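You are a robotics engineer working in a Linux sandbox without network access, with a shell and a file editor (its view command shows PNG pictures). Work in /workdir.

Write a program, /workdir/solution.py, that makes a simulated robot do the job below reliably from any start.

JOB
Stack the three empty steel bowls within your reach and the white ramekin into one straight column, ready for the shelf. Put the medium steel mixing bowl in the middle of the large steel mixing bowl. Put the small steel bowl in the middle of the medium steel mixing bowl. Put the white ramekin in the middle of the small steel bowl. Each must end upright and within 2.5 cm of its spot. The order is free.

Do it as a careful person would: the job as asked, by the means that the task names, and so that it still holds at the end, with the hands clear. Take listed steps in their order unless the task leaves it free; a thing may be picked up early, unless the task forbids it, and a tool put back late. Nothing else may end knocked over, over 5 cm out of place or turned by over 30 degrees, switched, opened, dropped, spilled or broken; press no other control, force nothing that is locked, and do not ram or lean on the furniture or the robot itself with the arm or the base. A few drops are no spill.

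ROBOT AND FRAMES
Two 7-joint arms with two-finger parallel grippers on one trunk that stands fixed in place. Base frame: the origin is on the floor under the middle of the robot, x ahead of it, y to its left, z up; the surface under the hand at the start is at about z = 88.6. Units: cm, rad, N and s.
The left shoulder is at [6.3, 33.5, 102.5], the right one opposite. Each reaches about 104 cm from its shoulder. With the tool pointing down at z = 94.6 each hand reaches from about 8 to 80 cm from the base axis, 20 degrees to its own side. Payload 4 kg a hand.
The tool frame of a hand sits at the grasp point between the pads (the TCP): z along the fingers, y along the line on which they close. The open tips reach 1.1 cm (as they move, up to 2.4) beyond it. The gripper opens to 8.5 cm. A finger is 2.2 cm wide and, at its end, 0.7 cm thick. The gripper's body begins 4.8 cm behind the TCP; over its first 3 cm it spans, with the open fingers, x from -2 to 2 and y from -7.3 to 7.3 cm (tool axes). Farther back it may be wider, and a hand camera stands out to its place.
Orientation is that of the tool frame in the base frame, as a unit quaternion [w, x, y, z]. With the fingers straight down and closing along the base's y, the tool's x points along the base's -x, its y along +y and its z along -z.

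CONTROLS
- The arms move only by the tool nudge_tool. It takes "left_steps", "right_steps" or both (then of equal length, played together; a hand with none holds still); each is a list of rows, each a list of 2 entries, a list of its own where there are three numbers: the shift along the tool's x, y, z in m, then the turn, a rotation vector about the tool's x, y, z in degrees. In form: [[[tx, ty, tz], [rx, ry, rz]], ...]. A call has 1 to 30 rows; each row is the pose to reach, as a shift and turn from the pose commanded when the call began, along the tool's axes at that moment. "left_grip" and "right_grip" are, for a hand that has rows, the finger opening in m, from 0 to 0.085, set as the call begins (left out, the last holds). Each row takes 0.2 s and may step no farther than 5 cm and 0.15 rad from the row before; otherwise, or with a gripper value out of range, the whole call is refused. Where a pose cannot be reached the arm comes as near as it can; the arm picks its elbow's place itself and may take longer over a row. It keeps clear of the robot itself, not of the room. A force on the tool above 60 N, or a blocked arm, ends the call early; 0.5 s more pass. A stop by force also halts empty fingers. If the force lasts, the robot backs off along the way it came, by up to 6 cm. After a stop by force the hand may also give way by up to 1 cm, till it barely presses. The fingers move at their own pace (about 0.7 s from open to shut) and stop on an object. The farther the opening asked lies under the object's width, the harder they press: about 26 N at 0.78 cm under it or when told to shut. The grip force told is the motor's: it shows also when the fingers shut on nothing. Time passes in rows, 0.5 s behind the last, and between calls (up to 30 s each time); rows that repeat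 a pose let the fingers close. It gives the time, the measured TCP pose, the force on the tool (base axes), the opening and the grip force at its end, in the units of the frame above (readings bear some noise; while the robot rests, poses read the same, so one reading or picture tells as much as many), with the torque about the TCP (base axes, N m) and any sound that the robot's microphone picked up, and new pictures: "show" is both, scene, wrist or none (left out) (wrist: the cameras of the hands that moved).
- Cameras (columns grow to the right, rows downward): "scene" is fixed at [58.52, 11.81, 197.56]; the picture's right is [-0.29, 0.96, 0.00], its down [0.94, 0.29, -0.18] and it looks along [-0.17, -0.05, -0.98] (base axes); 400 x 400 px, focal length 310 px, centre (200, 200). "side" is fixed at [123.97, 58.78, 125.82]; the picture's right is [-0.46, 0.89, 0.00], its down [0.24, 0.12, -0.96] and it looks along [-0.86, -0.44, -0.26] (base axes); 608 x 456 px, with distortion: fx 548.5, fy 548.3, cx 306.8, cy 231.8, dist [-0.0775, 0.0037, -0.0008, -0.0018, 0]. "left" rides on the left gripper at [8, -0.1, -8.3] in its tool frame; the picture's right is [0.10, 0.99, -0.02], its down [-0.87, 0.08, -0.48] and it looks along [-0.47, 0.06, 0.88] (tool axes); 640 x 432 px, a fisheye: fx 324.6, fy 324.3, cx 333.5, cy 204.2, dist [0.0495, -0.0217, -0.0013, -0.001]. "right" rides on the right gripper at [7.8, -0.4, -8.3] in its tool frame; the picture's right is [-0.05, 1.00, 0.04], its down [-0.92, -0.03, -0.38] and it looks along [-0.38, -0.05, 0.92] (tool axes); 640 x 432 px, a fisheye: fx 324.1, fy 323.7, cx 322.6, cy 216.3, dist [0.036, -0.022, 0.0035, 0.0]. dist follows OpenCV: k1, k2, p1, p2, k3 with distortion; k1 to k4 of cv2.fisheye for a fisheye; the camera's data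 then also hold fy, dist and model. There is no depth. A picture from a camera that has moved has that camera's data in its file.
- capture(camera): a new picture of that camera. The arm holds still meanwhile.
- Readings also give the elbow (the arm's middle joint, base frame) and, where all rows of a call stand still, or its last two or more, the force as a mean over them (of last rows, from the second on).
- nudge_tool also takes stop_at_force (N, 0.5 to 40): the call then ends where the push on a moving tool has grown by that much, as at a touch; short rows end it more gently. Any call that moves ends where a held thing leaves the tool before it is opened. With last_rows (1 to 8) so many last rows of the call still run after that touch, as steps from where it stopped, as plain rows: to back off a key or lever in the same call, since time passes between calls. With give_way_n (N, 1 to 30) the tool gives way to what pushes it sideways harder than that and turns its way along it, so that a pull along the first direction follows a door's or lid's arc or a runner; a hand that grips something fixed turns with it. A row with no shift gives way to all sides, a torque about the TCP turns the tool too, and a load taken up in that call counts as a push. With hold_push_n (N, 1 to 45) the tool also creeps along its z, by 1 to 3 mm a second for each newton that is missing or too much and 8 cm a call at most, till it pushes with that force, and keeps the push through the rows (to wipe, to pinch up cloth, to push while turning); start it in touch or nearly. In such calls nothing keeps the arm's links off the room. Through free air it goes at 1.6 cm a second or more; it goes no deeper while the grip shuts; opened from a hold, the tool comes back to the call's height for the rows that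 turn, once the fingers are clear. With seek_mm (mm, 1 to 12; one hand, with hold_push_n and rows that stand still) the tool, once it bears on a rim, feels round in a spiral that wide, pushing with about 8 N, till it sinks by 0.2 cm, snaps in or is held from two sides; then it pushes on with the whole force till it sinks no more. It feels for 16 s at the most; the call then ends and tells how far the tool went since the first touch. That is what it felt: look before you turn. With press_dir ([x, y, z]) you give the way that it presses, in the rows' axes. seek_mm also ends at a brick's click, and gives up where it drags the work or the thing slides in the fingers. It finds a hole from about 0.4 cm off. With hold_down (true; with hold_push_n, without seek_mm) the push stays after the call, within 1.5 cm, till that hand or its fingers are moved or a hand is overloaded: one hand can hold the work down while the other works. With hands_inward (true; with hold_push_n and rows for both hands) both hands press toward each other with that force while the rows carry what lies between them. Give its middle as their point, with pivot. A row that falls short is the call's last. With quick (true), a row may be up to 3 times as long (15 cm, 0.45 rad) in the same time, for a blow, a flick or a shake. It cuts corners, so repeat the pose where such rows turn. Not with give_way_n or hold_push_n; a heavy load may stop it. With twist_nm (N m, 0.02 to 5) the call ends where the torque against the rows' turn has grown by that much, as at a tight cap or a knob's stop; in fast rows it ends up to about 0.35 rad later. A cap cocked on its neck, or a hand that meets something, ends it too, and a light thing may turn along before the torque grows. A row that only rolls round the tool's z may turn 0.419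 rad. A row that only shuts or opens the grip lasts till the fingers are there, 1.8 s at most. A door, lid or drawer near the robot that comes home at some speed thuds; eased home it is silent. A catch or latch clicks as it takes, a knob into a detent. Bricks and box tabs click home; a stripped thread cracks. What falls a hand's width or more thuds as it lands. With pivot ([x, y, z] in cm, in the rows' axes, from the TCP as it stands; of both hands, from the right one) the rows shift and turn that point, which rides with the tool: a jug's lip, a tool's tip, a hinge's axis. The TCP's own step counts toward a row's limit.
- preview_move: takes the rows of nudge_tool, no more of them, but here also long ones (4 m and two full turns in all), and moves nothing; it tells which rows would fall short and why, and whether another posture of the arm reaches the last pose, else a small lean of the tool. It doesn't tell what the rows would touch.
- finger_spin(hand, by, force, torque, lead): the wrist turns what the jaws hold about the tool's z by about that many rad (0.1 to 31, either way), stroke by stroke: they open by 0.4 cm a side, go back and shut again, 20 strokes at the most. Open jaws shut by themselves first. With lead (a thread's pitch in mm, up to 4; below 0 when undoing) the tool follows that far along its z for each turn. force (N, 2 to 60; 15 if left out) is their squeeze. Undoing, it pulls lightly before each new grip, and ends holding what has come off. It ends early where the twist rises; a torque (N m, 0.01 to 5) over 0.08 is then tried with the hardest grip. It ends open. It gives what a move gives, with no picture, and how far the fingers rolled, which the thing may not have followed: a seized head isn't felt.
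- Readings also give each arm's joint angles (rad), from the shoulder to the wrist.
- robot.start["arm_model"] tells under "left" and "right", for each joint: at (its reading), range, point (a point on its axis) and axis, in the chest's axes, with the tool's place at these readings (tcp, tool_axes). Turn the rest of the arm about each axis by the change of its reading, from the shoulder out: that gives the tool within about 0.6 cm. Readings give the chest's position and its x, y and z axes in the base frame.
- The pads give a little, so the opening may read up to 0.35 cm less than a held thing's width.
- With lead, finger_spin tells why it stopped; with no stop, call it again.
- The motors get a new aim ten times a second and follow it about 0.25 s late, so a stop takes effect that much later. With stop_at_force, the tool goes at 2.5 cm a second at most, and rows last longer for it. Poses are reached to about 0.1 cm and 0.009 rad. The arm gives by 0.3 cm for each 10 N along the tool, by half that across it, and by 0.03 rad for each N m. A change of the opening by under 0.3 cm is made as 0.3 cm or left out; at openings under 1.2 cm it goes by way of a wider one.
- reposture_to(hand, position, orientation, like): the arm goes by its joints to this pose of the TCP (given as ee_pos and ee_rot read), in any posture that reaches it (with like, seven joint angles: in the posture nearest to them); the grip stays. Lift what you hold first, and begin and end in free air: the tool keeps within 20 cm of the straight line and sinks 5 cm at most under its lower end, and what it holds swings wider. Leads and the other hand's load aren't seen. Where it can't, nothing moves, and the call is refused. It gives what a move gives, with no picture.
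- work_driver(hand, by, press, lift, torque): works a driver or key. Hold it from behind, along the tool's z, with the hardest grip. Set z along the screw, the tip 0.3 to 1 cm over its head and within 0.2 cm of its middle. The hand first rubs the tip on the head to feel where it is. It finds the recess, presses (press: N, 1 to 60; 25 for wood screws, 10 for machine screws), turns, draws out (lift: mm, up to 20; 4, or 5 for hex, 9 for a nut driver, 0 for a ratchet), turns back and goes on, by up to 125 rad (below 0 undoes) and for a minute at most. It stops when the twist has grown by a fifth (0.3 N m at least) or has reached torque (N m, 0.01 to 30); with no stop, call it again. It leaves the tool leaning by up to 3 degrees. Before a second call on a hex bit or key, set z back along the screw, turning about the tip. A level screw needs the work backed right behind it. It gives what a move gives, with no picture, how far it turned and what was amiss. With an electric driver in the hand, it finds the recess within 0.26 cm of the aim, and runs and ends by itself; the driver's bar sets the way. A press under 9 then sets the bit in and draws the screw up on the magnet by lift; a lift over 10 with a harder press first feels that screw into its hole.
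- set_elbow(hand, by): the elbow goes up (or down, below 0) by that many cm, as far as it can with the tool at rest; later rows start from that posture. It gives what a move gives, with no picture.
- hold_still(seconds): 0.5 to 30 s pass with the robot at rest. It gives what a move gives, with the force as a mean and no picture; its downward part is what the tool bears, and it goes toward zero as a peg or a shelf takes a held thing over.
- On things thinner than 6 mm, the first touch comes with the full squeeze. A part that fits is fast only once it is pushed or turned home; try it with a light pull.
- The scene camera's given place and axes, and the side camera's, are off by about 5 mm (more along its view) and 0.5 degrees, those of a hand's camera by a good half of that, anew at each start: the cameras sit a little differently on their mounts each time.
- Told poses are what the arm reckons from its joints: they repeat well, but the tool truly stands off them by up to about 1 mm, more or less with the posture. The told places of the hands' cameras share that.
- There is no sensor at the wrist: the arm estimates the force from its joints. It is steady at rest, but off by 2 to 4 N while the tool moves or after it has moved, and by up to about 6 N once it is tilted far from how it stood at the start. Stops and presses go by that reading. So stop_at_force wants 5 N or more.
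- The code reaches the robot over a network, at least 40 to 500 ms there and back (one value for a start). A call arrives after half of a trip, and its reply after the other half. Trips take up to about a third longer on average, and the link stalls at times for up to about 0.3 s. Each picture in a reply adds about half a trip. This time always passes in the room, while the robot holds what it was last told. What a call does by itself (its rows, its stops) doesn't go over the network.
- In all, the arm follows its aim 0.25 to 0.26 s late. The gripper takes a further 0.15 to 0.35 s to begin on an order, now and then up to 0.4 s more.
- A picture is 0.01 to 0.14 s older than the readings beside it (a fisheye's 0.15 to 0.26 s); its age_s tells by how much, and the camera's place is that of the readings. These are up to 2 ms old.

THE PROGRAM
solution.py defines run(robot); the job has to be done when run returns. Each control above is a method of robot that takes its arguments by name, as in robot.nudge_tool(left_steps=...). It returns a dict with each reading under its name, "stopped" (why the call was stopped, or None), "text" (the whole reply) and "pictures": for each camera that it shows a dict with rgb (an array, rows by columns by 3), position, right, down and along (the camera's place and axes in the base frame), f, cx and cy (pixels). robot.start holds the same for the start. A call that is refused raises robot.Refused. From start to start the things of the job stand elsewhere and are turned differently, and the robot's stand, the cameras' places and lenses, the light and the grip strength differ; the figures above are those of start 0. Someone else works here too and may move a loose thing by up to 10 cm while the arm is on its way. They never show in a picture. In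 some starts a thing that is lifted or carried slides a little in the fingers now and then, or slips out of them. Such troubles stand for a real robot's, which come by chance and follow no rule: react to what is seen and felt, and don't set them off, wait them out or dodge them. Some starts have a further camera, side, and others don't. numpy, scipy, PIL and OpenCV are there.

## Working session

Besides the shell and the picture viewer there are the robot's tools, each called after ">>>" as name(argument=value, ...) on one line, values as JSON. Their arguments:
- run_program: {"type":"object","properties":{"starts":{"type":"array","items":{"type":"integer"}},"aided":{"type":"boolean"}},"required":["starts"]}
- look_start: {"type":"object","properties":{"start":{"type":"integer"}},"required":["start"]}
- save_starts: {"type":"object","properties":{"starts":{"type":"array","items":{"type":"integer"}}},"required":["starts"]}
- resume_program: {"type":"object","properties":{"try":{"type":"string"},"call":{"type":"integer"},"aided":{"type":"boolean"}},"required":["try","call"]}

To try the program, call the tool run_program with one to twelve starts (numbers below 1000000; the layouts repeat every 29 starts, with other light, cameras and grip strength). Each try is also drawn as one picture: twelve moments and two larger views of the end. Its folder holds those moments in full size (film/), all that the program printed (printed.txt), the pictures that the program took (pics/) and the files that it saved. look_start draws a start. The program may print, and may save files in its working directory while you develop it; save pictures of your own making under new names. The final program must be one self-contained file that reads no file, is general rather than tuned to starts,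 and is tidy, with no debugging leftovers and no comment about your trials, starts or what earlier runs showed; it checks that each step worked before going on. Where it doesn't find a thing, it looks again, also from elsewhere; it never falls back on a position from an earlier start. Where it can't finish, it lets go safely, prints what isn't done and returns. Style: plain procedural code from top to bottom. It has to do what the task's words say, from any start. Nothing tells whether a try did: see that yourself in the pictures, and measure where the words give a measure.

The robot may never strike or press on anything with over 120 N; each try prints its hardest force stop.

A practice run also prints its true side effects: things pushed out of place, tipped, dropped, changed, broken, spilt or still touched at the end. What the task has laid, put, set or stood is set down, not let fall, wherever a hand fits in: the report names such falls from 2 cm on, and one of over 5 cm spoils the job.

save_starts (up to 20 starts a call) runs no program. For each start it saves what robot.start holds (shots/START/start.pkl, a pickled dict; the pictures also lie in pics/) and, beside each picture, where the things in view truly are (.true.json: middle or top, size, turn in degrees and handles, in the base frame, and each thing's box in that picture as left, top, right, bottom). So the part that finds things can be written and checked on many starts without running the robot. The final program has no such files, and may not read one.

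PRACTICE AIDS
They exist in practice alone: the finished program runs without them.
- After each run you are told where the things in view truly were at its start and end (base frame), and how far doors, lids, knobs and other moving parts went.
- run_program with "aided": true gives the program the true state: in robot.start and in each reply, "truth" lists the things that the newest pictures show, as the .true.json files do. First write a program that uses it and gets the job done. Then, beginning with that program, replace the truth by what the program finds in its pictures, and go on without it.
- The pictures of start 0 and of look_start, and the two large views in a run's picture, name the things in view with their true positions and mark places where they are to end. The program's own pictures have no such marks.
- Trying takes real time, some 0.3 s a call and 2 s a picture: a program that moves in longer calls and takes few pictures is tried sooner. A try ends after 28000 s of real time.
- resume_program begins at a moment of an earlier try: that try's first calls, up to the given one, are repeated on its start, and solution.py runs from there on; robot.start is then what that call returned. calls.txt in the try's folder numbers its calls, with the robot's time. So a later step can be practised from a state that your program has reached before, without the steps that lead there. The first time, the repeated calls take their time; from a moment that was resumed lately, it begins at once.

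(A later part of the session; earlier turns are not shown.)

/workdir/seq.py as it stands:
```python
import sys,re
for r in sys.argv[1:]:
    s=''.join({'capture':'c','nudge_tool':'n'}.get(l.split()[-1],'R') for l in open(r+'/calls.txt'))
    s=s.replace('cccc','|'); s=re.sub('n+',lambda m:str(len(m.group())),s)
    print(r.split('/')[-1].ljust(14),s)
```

View /workdir/runs/023_start131/film.png

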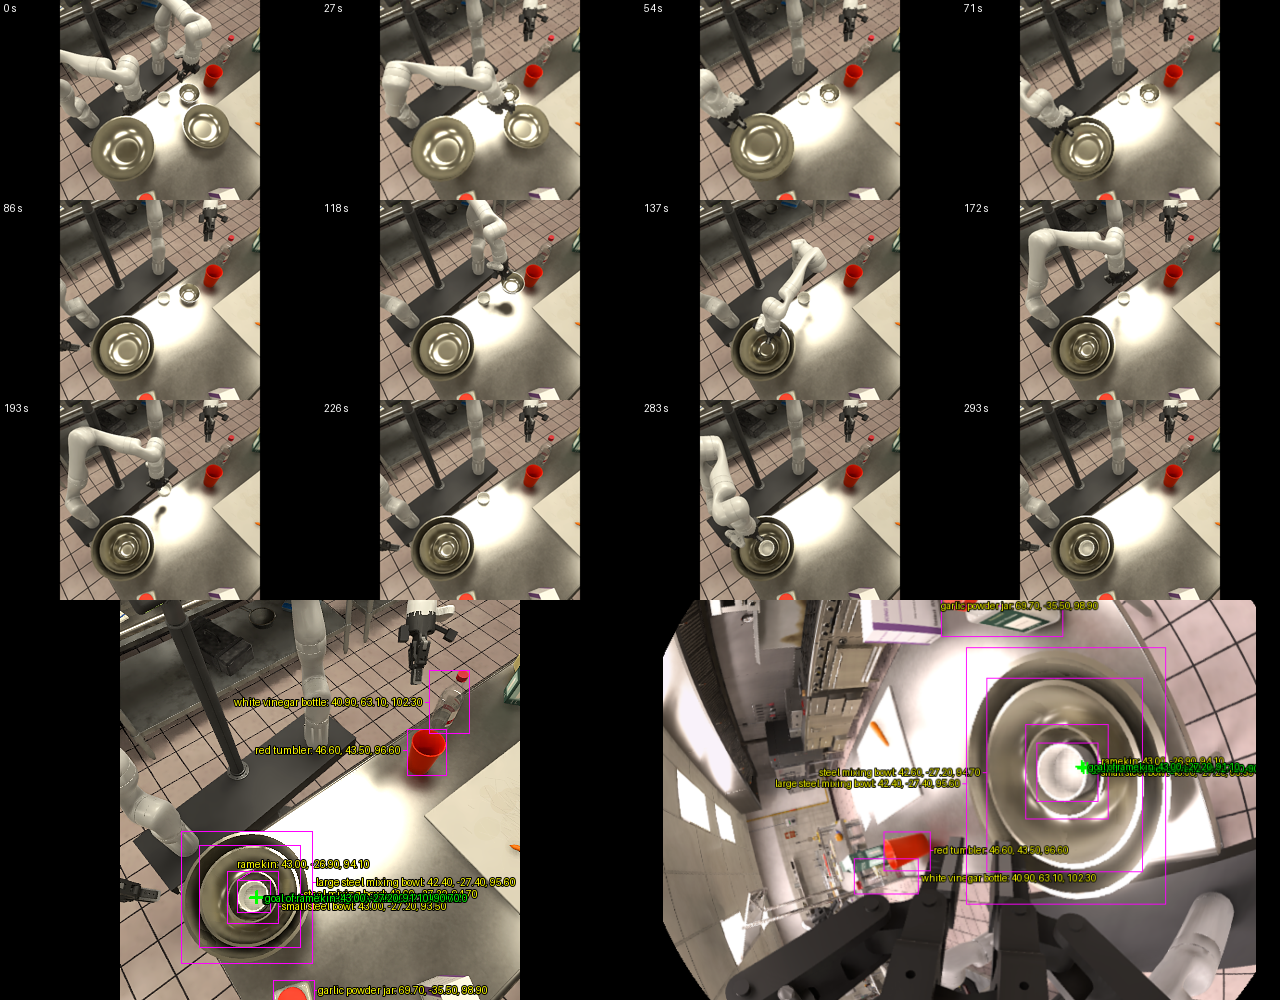

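>>> run_program(starts=[140,141,142,143,144,145,146,147,148,149,150,151])

```text
start 140: the program ran to its end; ended at 237 s after 143 calls; force stops 0; side effects: none; picture: runs/024_start140/film.png
truly, at the start (base frame, cm): steel mixing bowl middle [67.1, 2.2, 93.6], turned -37.0 degrees; line bowl top [43.1, -35.2, 89.6], turned -98.0 degrees; small steel bowl middle [37.2, 19.9, 91.9], turned 111.0 degrees; bowl m top [67.1, 2.2, 89.6], turned -37.0 degrees; ramekin middle [36.0, -5.3, 91.3], turned -170.0 degrees; bowl s top [37.2, 19.9, 89.6], turned 111.0 degrees; red tumbler middle [44.9, 38.4, 95.9], turned 125.0 degrees; large steel mixing bowl middle [43.1, -35.2, 95.0], turned -98.0 degrees; white vinegar bottle middle [40.4, 54.1, 101.4], turned 174.0 degrees
truly, at the end (base frame, cm): steel mixing bowl middle [42.8, -35.3, 94.0], turned -69.0 degrees; line bowl top [42.8, -35.3, 89.6], turned -99.0 degrees; small steel bowl middle [42.3, -35.9, 92.7], turned 57.0 degrees; bowl m top [42.8, -35.3, 90.0], turned -69.0 degrees; ramekin middle [42.0, -35.8, 93.4], turned 145.0 degrees; bowl s top [42.3, -35.9, 90.4], turned 57.0 degrees; white vinegar bottle middle [40.4, 54.1, 101.4], turned 174.0 degrees; red tumbler middle [44.9, 38.4, 95.9], turned 125.0 degrees; large steel mixing bowl middle [42.8, -35.3, 95.0], turned -99.0 degrees
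Done: the bowls and the ramekin stand in one column.

start 141: the program ran to its end; ended at 228 s after 144 calls; force stops 0; side effects: none; picture: runs/024_start141/film.png
truly, at the start (base frame, cm): steel mixing bowl middle [67.2, 2.3, 92.9], turned 1.0 degrees; line bowl top [52.9, -33.2, 88.9], turned -103.0 degrees; small steel bowl middle [37.8, 14.7, 91.3], turned 69.0 degrees; bowl m top [67.2, 2.3, 88.9], turned 1.0 degrees; ramekin middle [38.3, -3.3, 90.6], turned 175.0 degrees; bowl s top [37.8, 14.7, 88.9], turned 69.0 degrees; red tumbler middle [42.9, 27.7, 95.3], turned -179.0 degrees; large steel mixing bowl middle [52.9, -33.2, 94.3], turned -103.0 degrees; white vinegar bottle middle [40.2, 58.2, 100.5], turned -175.0 degrees; garlic powder jar middle [77.3, -38.4, 99.0], turned -87.0 degrees
truly, at the end (base frame, cm): steel mixing bowl middle [52.6, -33.3, 93.3], turned -25.0 degrees; line bowl top [52.6, -33.4, 88.9], turned -103.0 degrees; small steel bowl middle [52.8, -33.2, 92.1], turned 22.0 degrees; bowl m top [52.6, -33.3, 89.3], turned -25.0 degrees; ramekin middle [52.7, -33.2, 92.8], turned 138.0 degrees; bowl s top [52.8, -33.2, 89.7], turned 22.0 degrees; white vinegar bottle middle [40.2, 58.2, 100.5], turned -175.0 degrees; red tumbler middle [42.9, 27.7, 95.3], turned -179.0 degrees; large steel mixing bowl middle [52.6, -33.4, 94.3], turned -103.0 degrees
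Done: the bowls and the ramekin stand in one column.

start 142: the program ran to its end; ended at 286 s after 169 calls; force stops 0; side effects: none; picture: runs/024_start142/film.png
truly, at the start (base frame, cm): steel mixing bowl middle [68.2, 17.5, 92.9], turned 25.0 degrees; line bowl top [50.8, -26.6, 88.8], turned 146.0 degrees; small steel bowl middle [42.4, 27.0, 91.2], turned -168.0 degrees; bowl m top [68.2, 17.5, 88.8], turned 25.0 degrees; ramekin middle [41.0, 7.6, 90.6], turned -16.0 degrees; bowl s top [42.4, 27.0, 88.8], turned -168.0 degrees; red tumbler middle [37.1, 41.9, 95.2], turned 149.0 degrees; large steel mixing bowl middle [50.8, -26.6, 94.2], turned 146.0 degrees; white vinegar bottle middle [45.8, 59.2, 101.1], turned 132.0 degrees
truly, at the end (base frame, cm): steel mixing bowl middle [50.1, -26.6, 93.3], turned -10.0 degrees; line bowl top [50.3, -26.7, 88.8], turned 146.0 degrees; small steel bowl middle [50.4, -25.9, 92.0], turned 136.0 degrees; bowl m top [50.1, -26.6, 89.3], turned -10.0 degrees; ramekin middle [50.3, -25.9, 92.7], turned -60.0 degrees; bowl s top [50.4, -25.9, 89.7], turned 136.0 degrees; red tumbler middle [37.1, 41.9, 95.2], turned 149.0 degrees; white vinegar bottle middle [45.8, 59.2, 101.1], turned 132.0 degrees; large steel mixing bowl middle [50.3, -26.7, 94.2], turned 146.0 degrees
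Done: the bowls and the ramekin stand in one column.

start 143: the program ran to its end; ended at 225 s after 147 calls; force stops 0; side effects: none; picture: runs/024_start143/film.png
truly, at the start (base frame, cm): steel mixing bowl middle [72.5, 8.0, 93.1], turned -93.0 degrees; line bowl top [43.3, -21.9, 89.0], turned -16.0 degrees; small steel bowl middle [39.8, 23.8, 91.4], turned -130.0 degrees; bowl m top [72.5, 8.0, 89.0], turned -93.0 degrees; ramekin middle [41.6, 2.5, 90.7], turned -99.0 degrees; bowl s top [39.8, 23.8, 89.0], turned -130.0 degrees; red tumbler middle [51.6, 36.8, 95.4], turned 163.0 degrees; large steel mixing bowl middle [43.3, -21.9, 94.4], turned -16.0 degrees
truly, at the end (base frame, cm): steel mixing bowl middle [43.4, -21.9, 93.5], turned -124.0 degrees; line bowl top [43.4, -21.9, 89.0], turned -16.0 degrees; small steel bowl middle [43.6, -21.8, 92.2], turned 176.0 degrees; bowl m top [43.4, -21.9, 89.4], turned -124.0 degrees; ramekin middle [43.6, -21.7, 92.9], turned -73.0 degrees; bowl s top [43.6, -21.8, 89.8], turned 176.0 degrees; red tumbler middle [51.6, 36.8, 95.4], turned 163.0 degrees; white vinegar bottle middle [45.2, 64.6, 100.4], turned -149.0 degrees; large steel mixing bowl middle [43.4, -21.9, 94.4], turned -16.0 degrees
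Done: the bowls and the ramekin stand in one column.

start 144: the program ran to its end; ended at 253 s after 145 calls; force stops 0; side effects: none; picture: runs/024_start144/film.png
truly, at the start (base frame, cm): steel mixing bowl middle [67.0, 10.2, 94.3], turned 179.0 degrees; line bowl top [51.5, -26.4, 90.3], turned 16.0 degrees; small steel bowl middle [38.8, 18.6, 92.7], turned -39.0 degrees; bowl m top [67.0, 10.2, 90.3], turned 179.0 degrees; ramekin middle [41.3, 3.1, 92.0], turned -172.0 degrees; bowl s top [38.8, 18.6, 90.3], turned -39.0 degrees; large steel mixing bowl middle [51.5, -26.4, 95.7], turned 16.0 degrees; red tumbler middle [36.6, 36.8, 96.7], turned 144.0 degrees; garlic powder jar middle [80.6, -30.6, 99.6], turned -114.0 degrees
truly, at the end (base frame, cm): steel mixing bowl middle [51.4, -26.0, 94.8], turned 152.0 degrees; line bowl top [51.4, -26.3, 90.3], turned 16.0 degrees; small steel bowl middle [51.8, -26.0, 93.5], turned -102.0 degrees; bowl m top [51.4, -25.9, 90.8], turned 152.0 degrees; ramekin middle [51.7, -26.1, 94.2], turned 159.0 degrees; bowl s top [51.8, -26.0, 91.2], turned -102.0 degrees; red tumbler middle [36.6, 36.8, 96.7], turned 144.0 degrees; white vinegar bottle middle [42.0, 64.9, 102.5], turned -153.0 degrees; large steel mixing bowl middle [51.4, -26.3, 95.7], turned 16.0 degrees
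Done: the bowls and the ramekin stand in one column.

start 145: the program ran to its end; ended at 244 s after 147 calls; force stops 0; side effects: none; picture: runs/024_start145/film.png
truly, at the start (base frame, cm): steel mixing bowl middle [68.6, 23.5, 93.0], turned -99.0 degrees; line bowl top [47.1, -16.9, 89.0], turned -166.0 degrees; small steel bowl middle [36.5, 38.6, 91.4], turned 73.0 degrees; bowl m top [68.6, 23.5, 89.0], turned -99.0 degrees; ramekin middle [40.7, 13.2, 90.7], turned -27.0 degrees; bowl s top [36.5, 38.6, 89.0], turned 73.0 degrees; large steel mixing bowl middle [47.1, -16.9, 94.4], turned -166.0 degrees; red tumbler middle [38.5, 53.6, 95.4], turned 166.0 degrees; white vinegar bottle middle [30.7, 69.4, 101.1], turned -142.0 degrees
truly, at the end (base frame, cm): steel mixing bowl middle [47.1, -16.5, 93.4], turned -141.0 degrees; line bowl top [47.0, -16.6, 89.0], turned -166.0 degrees; small steel bowl middle [47.4, -16.4, 92.2], turned -43.0 degrees; bowl m top [47.1, -16.5, 89.4], turned -141.0 degrees; ramekin middle [47.4, -16.3, 92.9], turned -44.0 degrees; bowl s top [47.4, -16.4, 89.8], turned -43.0 degrees; red tumbler middle [38.5, 53.6, 95.4], turned 166.0 degrees; white vinegar bottle middle [30.7, 69.4, 101.1], turned -142.0 degrees; large steel mixing bowl middle [47.0, -16.6, 94.4], turned -166.0 degrees
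Done: the bowls and the ramekin stand in one column.

start 146: the program ran to its end; ended at 254 s after 142 calls; force stops 0; side effects: none; picture: runs/024_start146/film.png
truly, at the start (base frame, cm): steel mixing bowl middle [62.5, -1.7, 94.2], turned -104.0 degrees; line bowl top [49.1, -34.8, 90.1], turned 173.0 degrees; small steel bowl middle [37.6, 9.9, 92.5], turned 169.0 degrees; bowl m top [62.5, -1.7, 90.1], turned -104.0 degrees; ramekin middle [36.2, -6.5, 91.9], turned 36.0 degrees; bowl s top [37.6, 9.9, 90.1], turned 169.0 degrees; large steel mixing bowl middle [49.1, -34.8, 95.5], turned 173.0 degrees; red tumbler middle [41.0, 36.0, 96.5], turned 125.0 degrees; garlic powder jar middle [76.9, -38.6, 100.1], turned -130.0 degrees
truly, at the end (base frame, cm): steel mixing bowl middle [49.0, -34.8, 94.6], turned -129.0 degrees; line bowl top [49.2, -34.8, 90.1], turned 173.0 degrees; small steel bowl middle [49.1, -34.8, 93.3], turned 110.0 degrees; bowl m top [49.0, -34.8, 90.6], turned -129.0 degrees; ramekin middle [49.0, -34.8, 94.0], turned -13.0 degrees; bowl s top [49.1, -34.8, 91.0], turned 110.0 degrees; white vinegar bottle middle [45.3, 54.4, 101.9], turned 122.0 degrees; red tumbler middle [41.0, 36.0, 96.5], turned 125.0 degrees; large steel mixing bowl middle [49.2, -34.8, 95.5], turned 173.0 degrees
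Done: the bowls and the ramekin stand in one column.

start 147: the program ran to its end; ended at 286 s after 167 calls; force stops 0; side effects: none; picture: runs/024_start147/film.png
truly, at the start (base frame, cm): steel mixing bowl middle [72.6, 8.7, 93.3], turned 172.0 degrees; line bowl top [46.7, -23.7, 89.3], turned 16.0 degrees; small steel bowl middle [44.4, 20.9, 91.6], turned 63.0 degrees; bowl m top [72.6, 8.7, 89.3], turned 172.0 degrees; ramekin middle [49.5, 1.0, 91.0], turned -164.0 degrees; bowl s top [44.4, 20.9, 89.3], turned 63.0 degrees; large steel mixing bowl middle [46.7, -23.7, 94.7], turned 16.0 degrees; red tumbler middle [40.2, 38.5, 95.6], turned 147.0 degrees
truly, at the end (base frame, cm): steel mixing bowl middle [46.7, -23.7, 93.7], turned 144.0 degrees; line bowl top [46.8, -23.9, 89.3], turned 16.0 degrees; small steel bowl middle [46.8, -23.6, 92.4], turned 35.0 degrees; bowl m top [46.7, -23.7, 89.7], turned 144.0 degrees; ramekin middle [46.7, -23.5, 93.1], turned -137.0 degrees; bowl s top [46.8, -23.6, 90.1], turned 35.0 degrees; red tumbler middle [40.2, 38.5, 95.6], turned 147.0 degrees; white vinegar bottle middle [39.5, 59.7, 101.5], turned 148.0 degrees; large steel mixing bowl middle [46.8, -23.9, 94.7], turned 16.0 degrees
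Done: the bowls and the ramekin stand in one column.

start 148: the program ran to its end; ended at 279 s after 163 calls; force stops 0; side effects: none; picture: runs/024_start148/film.png
truly, at the start (base frame, cm): steel mixing bowl middle [75.1, 24.7, 94.0], turned -88.0 degrees; line bowl top [46.4, -10.4, 89.9], turned -167.0 degrees; small steel bowl middle [32.5, 36.8, 92.3], turned -12.0 degrees; bowl m top [75.1, 24.7, 89.9], turned -88.0 degrees; ramekin middle [31.2, 13.2, 91.7], turned 22.0 degrees; bowl s top [32.5, 36.8, 89.9], turned -12.0 degrees; large steel mixing bowl middle [46.4, -10.4, 95.3], turned -167.0 degrees; red tumbler middle [36.5, 54.8, 96.3], turned -157.0 degrees; white vinegar bottle middle [36.8, 69.8, 102.6], turned -159.0 degrees
truly, at the end (base frame, cm): steel mixing bowl middle [46.3, -10.0, 94.4], turned -132.0 degrees; line bowl top [46.3, -10.1, 89.9], turned -167.0 degrees; small steel bowl middle [46.7, -9.7, 93.1], turned -145.0 degrees; bowl m top [46.3, -10.0, 90.3], turned -132.0 degrees; ramekin middle [46.7, -9.8, 93.7], turned 0.0 degrees; bowl s top [46.7, -9.7, 90.7], turned -145.0 degrees; red tumbler middle [36.5, 54.8, 96.3], turned -157.0 degrees; white vinegar bottle middle [36.8, 69.8, 102.6], turned -159.0 degrees
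Done: the bowls and the ramekin stand in one column.

start 149: the program ran to its end; ended at 233 s after 144 calls; force stops 0; side effects: none; picture: runs/024_start149/film.png
truly, at the start (base frame, cm): steel mixing bowl middle [58.4, 5.9, 93.2], turned -7.0 degrees; line bowl top [48.9, -25.2, 89.1], turned 8.0 degrees; small steel bowl middle [34.5, 20.3, 91.5], turned 168.0 degrees; bowl m top [58.4, 5.9, 89.1], turned -7.0 degrees; ramekin middle [32.2, 0.2, 90.8], turned -143.0 degrees; bowl s top [34.5, 20.3, 89.1], turned 168.0 degrees; large steel mixing bowl middle [48.9, -25.2, 94.5], turned 8.0 degrees; red tumbler middle [40.7, 43.4, 95.5], turned -163.0 degrees
truly, at the end (base frame, cm): steel mixing bowl middle [48.8, -25.6, 93.6], turned -14.0 degrees; line bowl top [48.9, -25.2, 89.1], turned 8.0 degrees; small steel bowl middle [49.6, -25.5, 92.4], turned 121.0 degrees; bowl m top [48.8, -25.6, 89.6], turned -14.0 degrees; ramekin middle [49.5, -25.5, 93.0], turned 160.0 degrees; bowl s top [49.6, -25.6, 90.0], turned 121.0 degrees; red tumbler middle [40.7, 43.4, 95.5], turned -163.0 degrees; white vinegar bottle middle [35.0, 58.3, 100.9], turned 145.0 degrees; large steel mixing bowl middle [48.9, -25.2, 94.5], turned 8.0 degrees; garlic powder jar middle [68.5, -40.5, 99.3], turned -109.0 degrees
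Done: the bowls and the ramekin stand in one column.

start 150: the program ran to its end; ended at 257 s after 163 calls; force stops 0; side effects: none; picture: runs/024_start150/film.png
truly, at the start (base frame, cm): steel mixing bowl middle [74.7, 2.4, 94.4], turned -163.0 degrees; line bowl top [52.5, -29.9, 90.4], turned -172.0 degrees; small steel bowl middle [46.3, 14.5, 92.7], turned -174.0 degrees; bowl m top [74.7, 2.4, 90.4], turned -163.0 degrees; ramekin middle [37.2, -4.9, 92.1], turned -164.0 degrees; bowl s top [46.3, 14.5, 90.4], turned -174.0 degrees; large steel mixing bowl middle [52.5, -29.9, 95.8], turned -172.0 degrees; red tumbler middle [45.5, 39.4, 96.7], turned 172.0 degrees
truly, at the end (base frame, cm): steel mixing bowl middle [52.5, -29.8, 94.8], turned 166.0 degrees; line bowl top [52.9, -29.9, 90.4], turned -172.0 degrees; small steel bowl middle [52.9, -29.7, 93.6], turned 143.0 degrees; bowl m top [52.5, -29.8, 90.8], turned 166.0 degrees; ramekin middle [52.9, -29.8, 94.2], turned 154.0 degrees; bowl s top [52.9, -29.7, 91.2], turned 143.0 degrees; white vinegar bottle middle [44.5, 56.1, 103.0], turned -168.0 degrees; red tumbler middle [45.5, 39.4, 96.7], turned 172.0 degrees; large steel mixing bowl middle [52.9, -29.9, 95.8], turned -172.0 degrees
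Done: the bowls and the ramekin stand in one column.

start 151: the program ran to its end; ended at 306 s after 171 calls; force stops 0; side effects: none; picture: runs/024_start151/film.png
truly, at the start (base frame, cm): steel mixing bowl middle [66.4, 14.2, 93.0], turned -180.0 degrees; line bowl top [54.7, -24.8, 88.9], turned 79.0 degrees; small steel bowl middle [42.0, 19.8, 91.3], turned 18.0 degrees; bowl m top [66.4, 14.2, 88.9], turned -180.0 degrees; ramekin middle [43.4, 2.4, 90.7], turned -73.0 degrees; bowl s top [42.0, 19.8, 88.9], turned 18.0 degrees; large steel mixing bowl middle [54.7, -24.8, 94.3], turned 79.0 degrees; red tumbler middle [37.4, 36.2, 95.3], turned -138.0 degrees; garlic powder jar middle [79.9, -29.9, 98.5], turned -137.0 degrees
truly, at the end (base frame, cm): steel mixing bowl middle [54.7, -24.9, 93.4], turned 149.0 degrees; line bowl top [54.9, -24.8, 88.9], turned 79.0 degrees; small steel bowl middle [54.7, -24.8, 92.1], turned -15.0 degrees; bowl m top [54.7, -24.9, 89.3], turned 149.0 degrees; ramekin middle [54.6, -24.8, 92.7], turned -94.0 degrees; bowl s top [54.7, -24.8, 89.7], turned -15.0 degrees; red tumbler middle [37.4, 36.2, 95.3], turned -138.0 degrees; white vinegar bottle middle [39.6, 60.3, 100.2], turned -156.0 degrees; large steel mixing bowl middle [54.9, -24.8, 94.3], turned 79.0 degrees
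Done: the bowls and the ramekin stand in one column.
```

```bash
cd /workdir && md5sum solution.py runs/022_start25/solution.py runs/024_start151/solution.py && python3 seq.py runs/024_* && echo "-- printed:" && cat runs/02[234]_*/printed.txt | sort | uniq -c && echo "-- file access / truth / prints:" && grep -nE "open\(|truth|pickle|imwrite|\.save|print\(" solution.py; python3 - <<'E'
from PIL import Image, ImageDraw
import glob
runs=sorted(glob.glob('/workdir/runs/02[34]_*'))
out=Image.new('RGB',(6*300,4*300))
for i,r in enumerate(runs):
    im=Image.open(sorted(glob.glob(r+'/pics/*_scene.png'))[-1]).convert('RGB').resize((300,300),Image.LANCZOS)
    ImageDraw.Draw(im).text((5,5),r[-8:],fill=(255,255,0))
    out.paste(im,((i%6)*300,(i//6)*300))
out.save('/workdir/ends_128_151.png')
E
```

```text
3de6456c045de5e00422df283e2fb8d5  solution.py
3de6456c045de5e00422df283e2fb8d5  runs/022_start25/solution.py
3de6456c045de5e00422df283e2fb8d5  runs/024_start151/solution.py
024_start140   1R2|1|1|4|1|3|5|1|3|1|4|1|3|5|2|1|1|4|1|3|5|1|
024_start141   3R|1|1|4|1|3|5|1|3|1|4|1|3|5|2R|1|1|4|1|3|5|1|
024_start142   1R2|2|1|4|1|3|5|2|3|1|2|3|2|1|4|1|3|5|2|1|1|4|1|3|5|1|
024_start143   4|R1|1|4|1|3|5|2|R2|1|4|1|3|5|2R|1|1|4|1|3|5|1R|
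024_start144   1R2|1|1|4|1|3|5|1|3|1|4|1|3|5|2R|1|1|4|1|3|5|1R|
024_start145   1R2|R1|1|4|1|3|5|2|2|1|4|2|3|5|2|2|1|4|1|3|5|2|
024_start146   3R|1|1|4|1|3|5|1|1|1|4|1|3|5|1R|1|1|4|1|3|5|1R|
024_start147   4|1|1|2|1|2|1|4|1|3|5|2|R1|1|4|1|3|5|2R|1|1|4|1|3|5|1R|
024_start148   1R2|1|1|2|1|1|1|4|1|3|5|1|1|1|4|2|3|5|1|2|1|4|1|3|5|1|
024_start149   4|1|1|4|1|3|5|1|R2|1|4|1|3|5|2|1|1|4|1|3|5|1R|
024_start150   4|1|1|2|1|1|1|4|1|3|5|1|2|1|4|1|3|5|2|1|1|4|1|3|5|1|
024_start151   4|2|1|4|1|3|5|2|3|1|2|2R|2|1|4|1|3|5|2R|1|1|4|1|3|5|1R|
-- printed:
     26 Done: the bowls and the ramekin stand in one column.
-- file access / truth / prints:
582:    print(f"The {held.name} slipped out of the fingers.")
991:        print(f"Not done: the {name} is not seen to stand in the middle of the {base_of(name)}.")
993:        print("Done: the bowls and the ramekin stand in one column.")
```

View /workdir/ends_128_151.png

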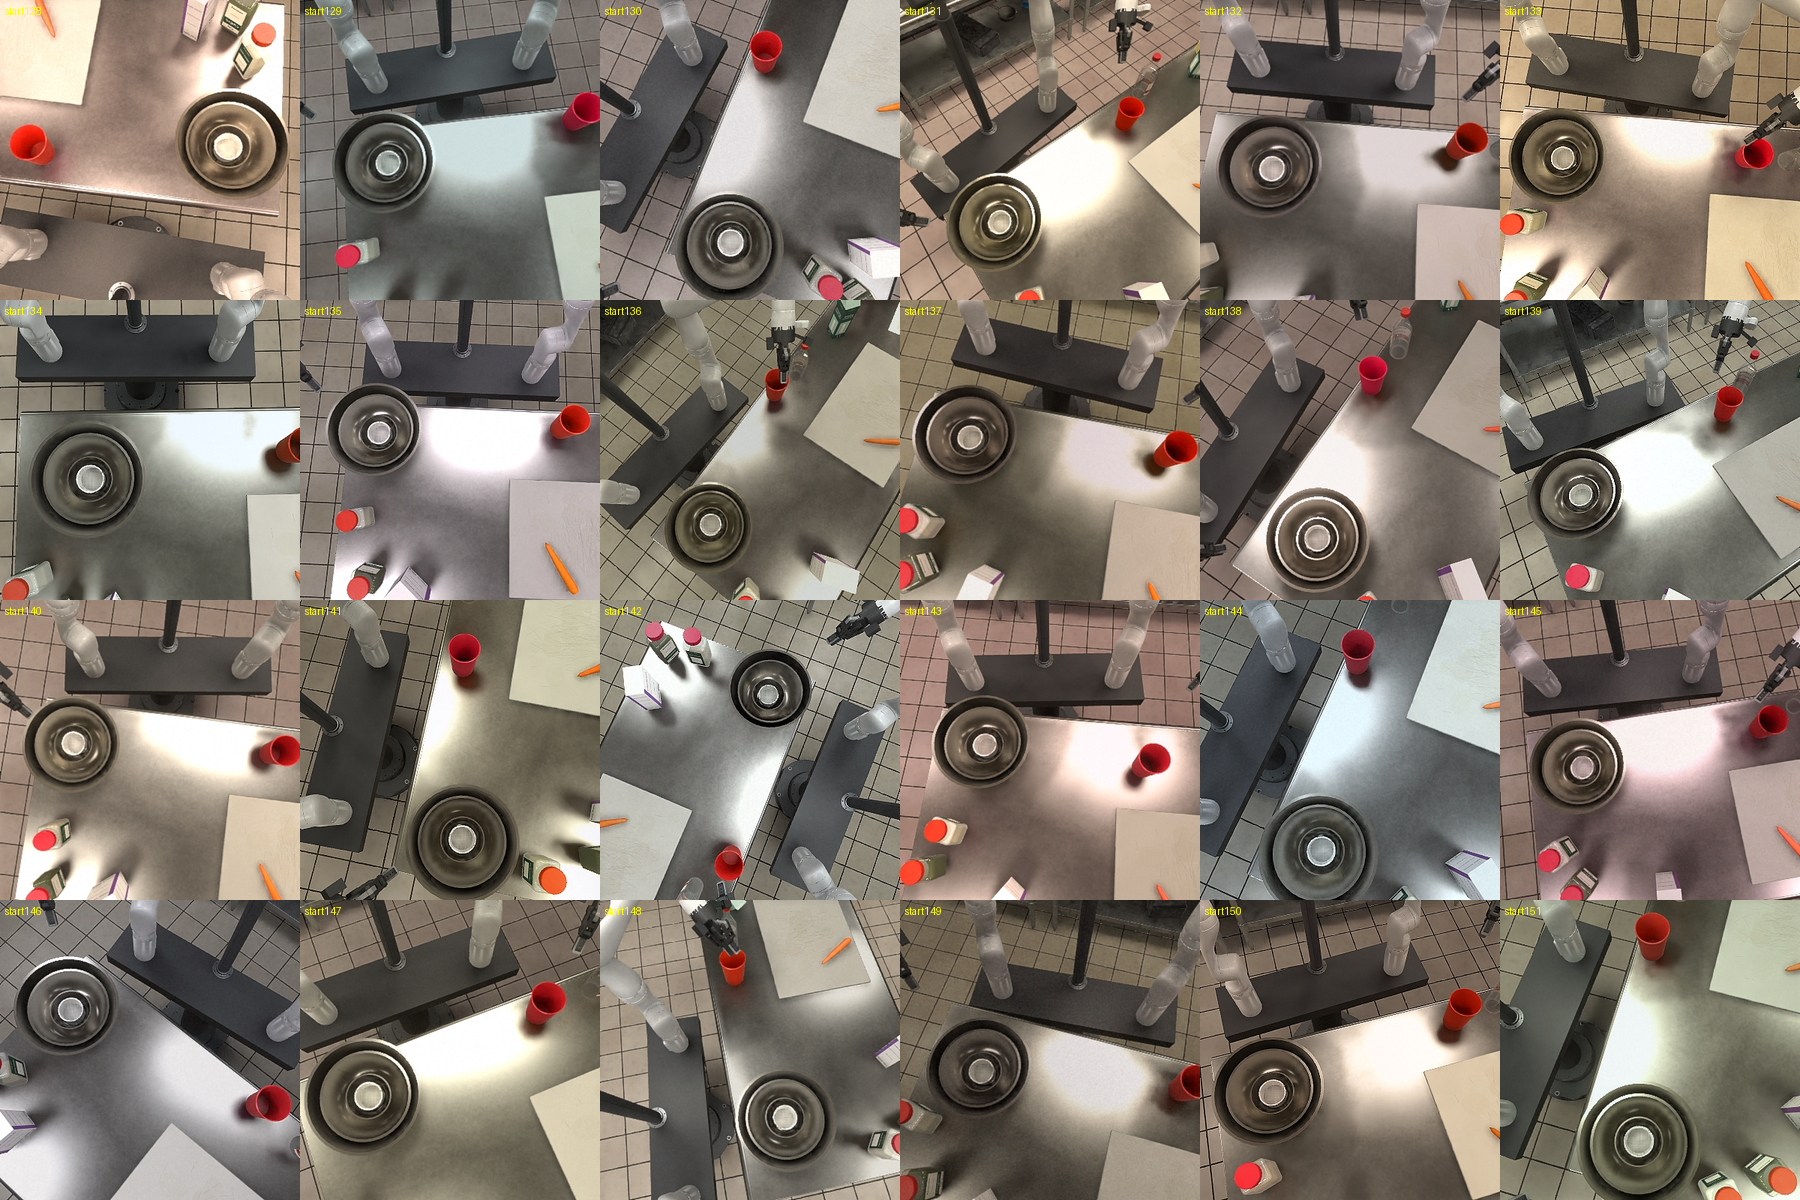

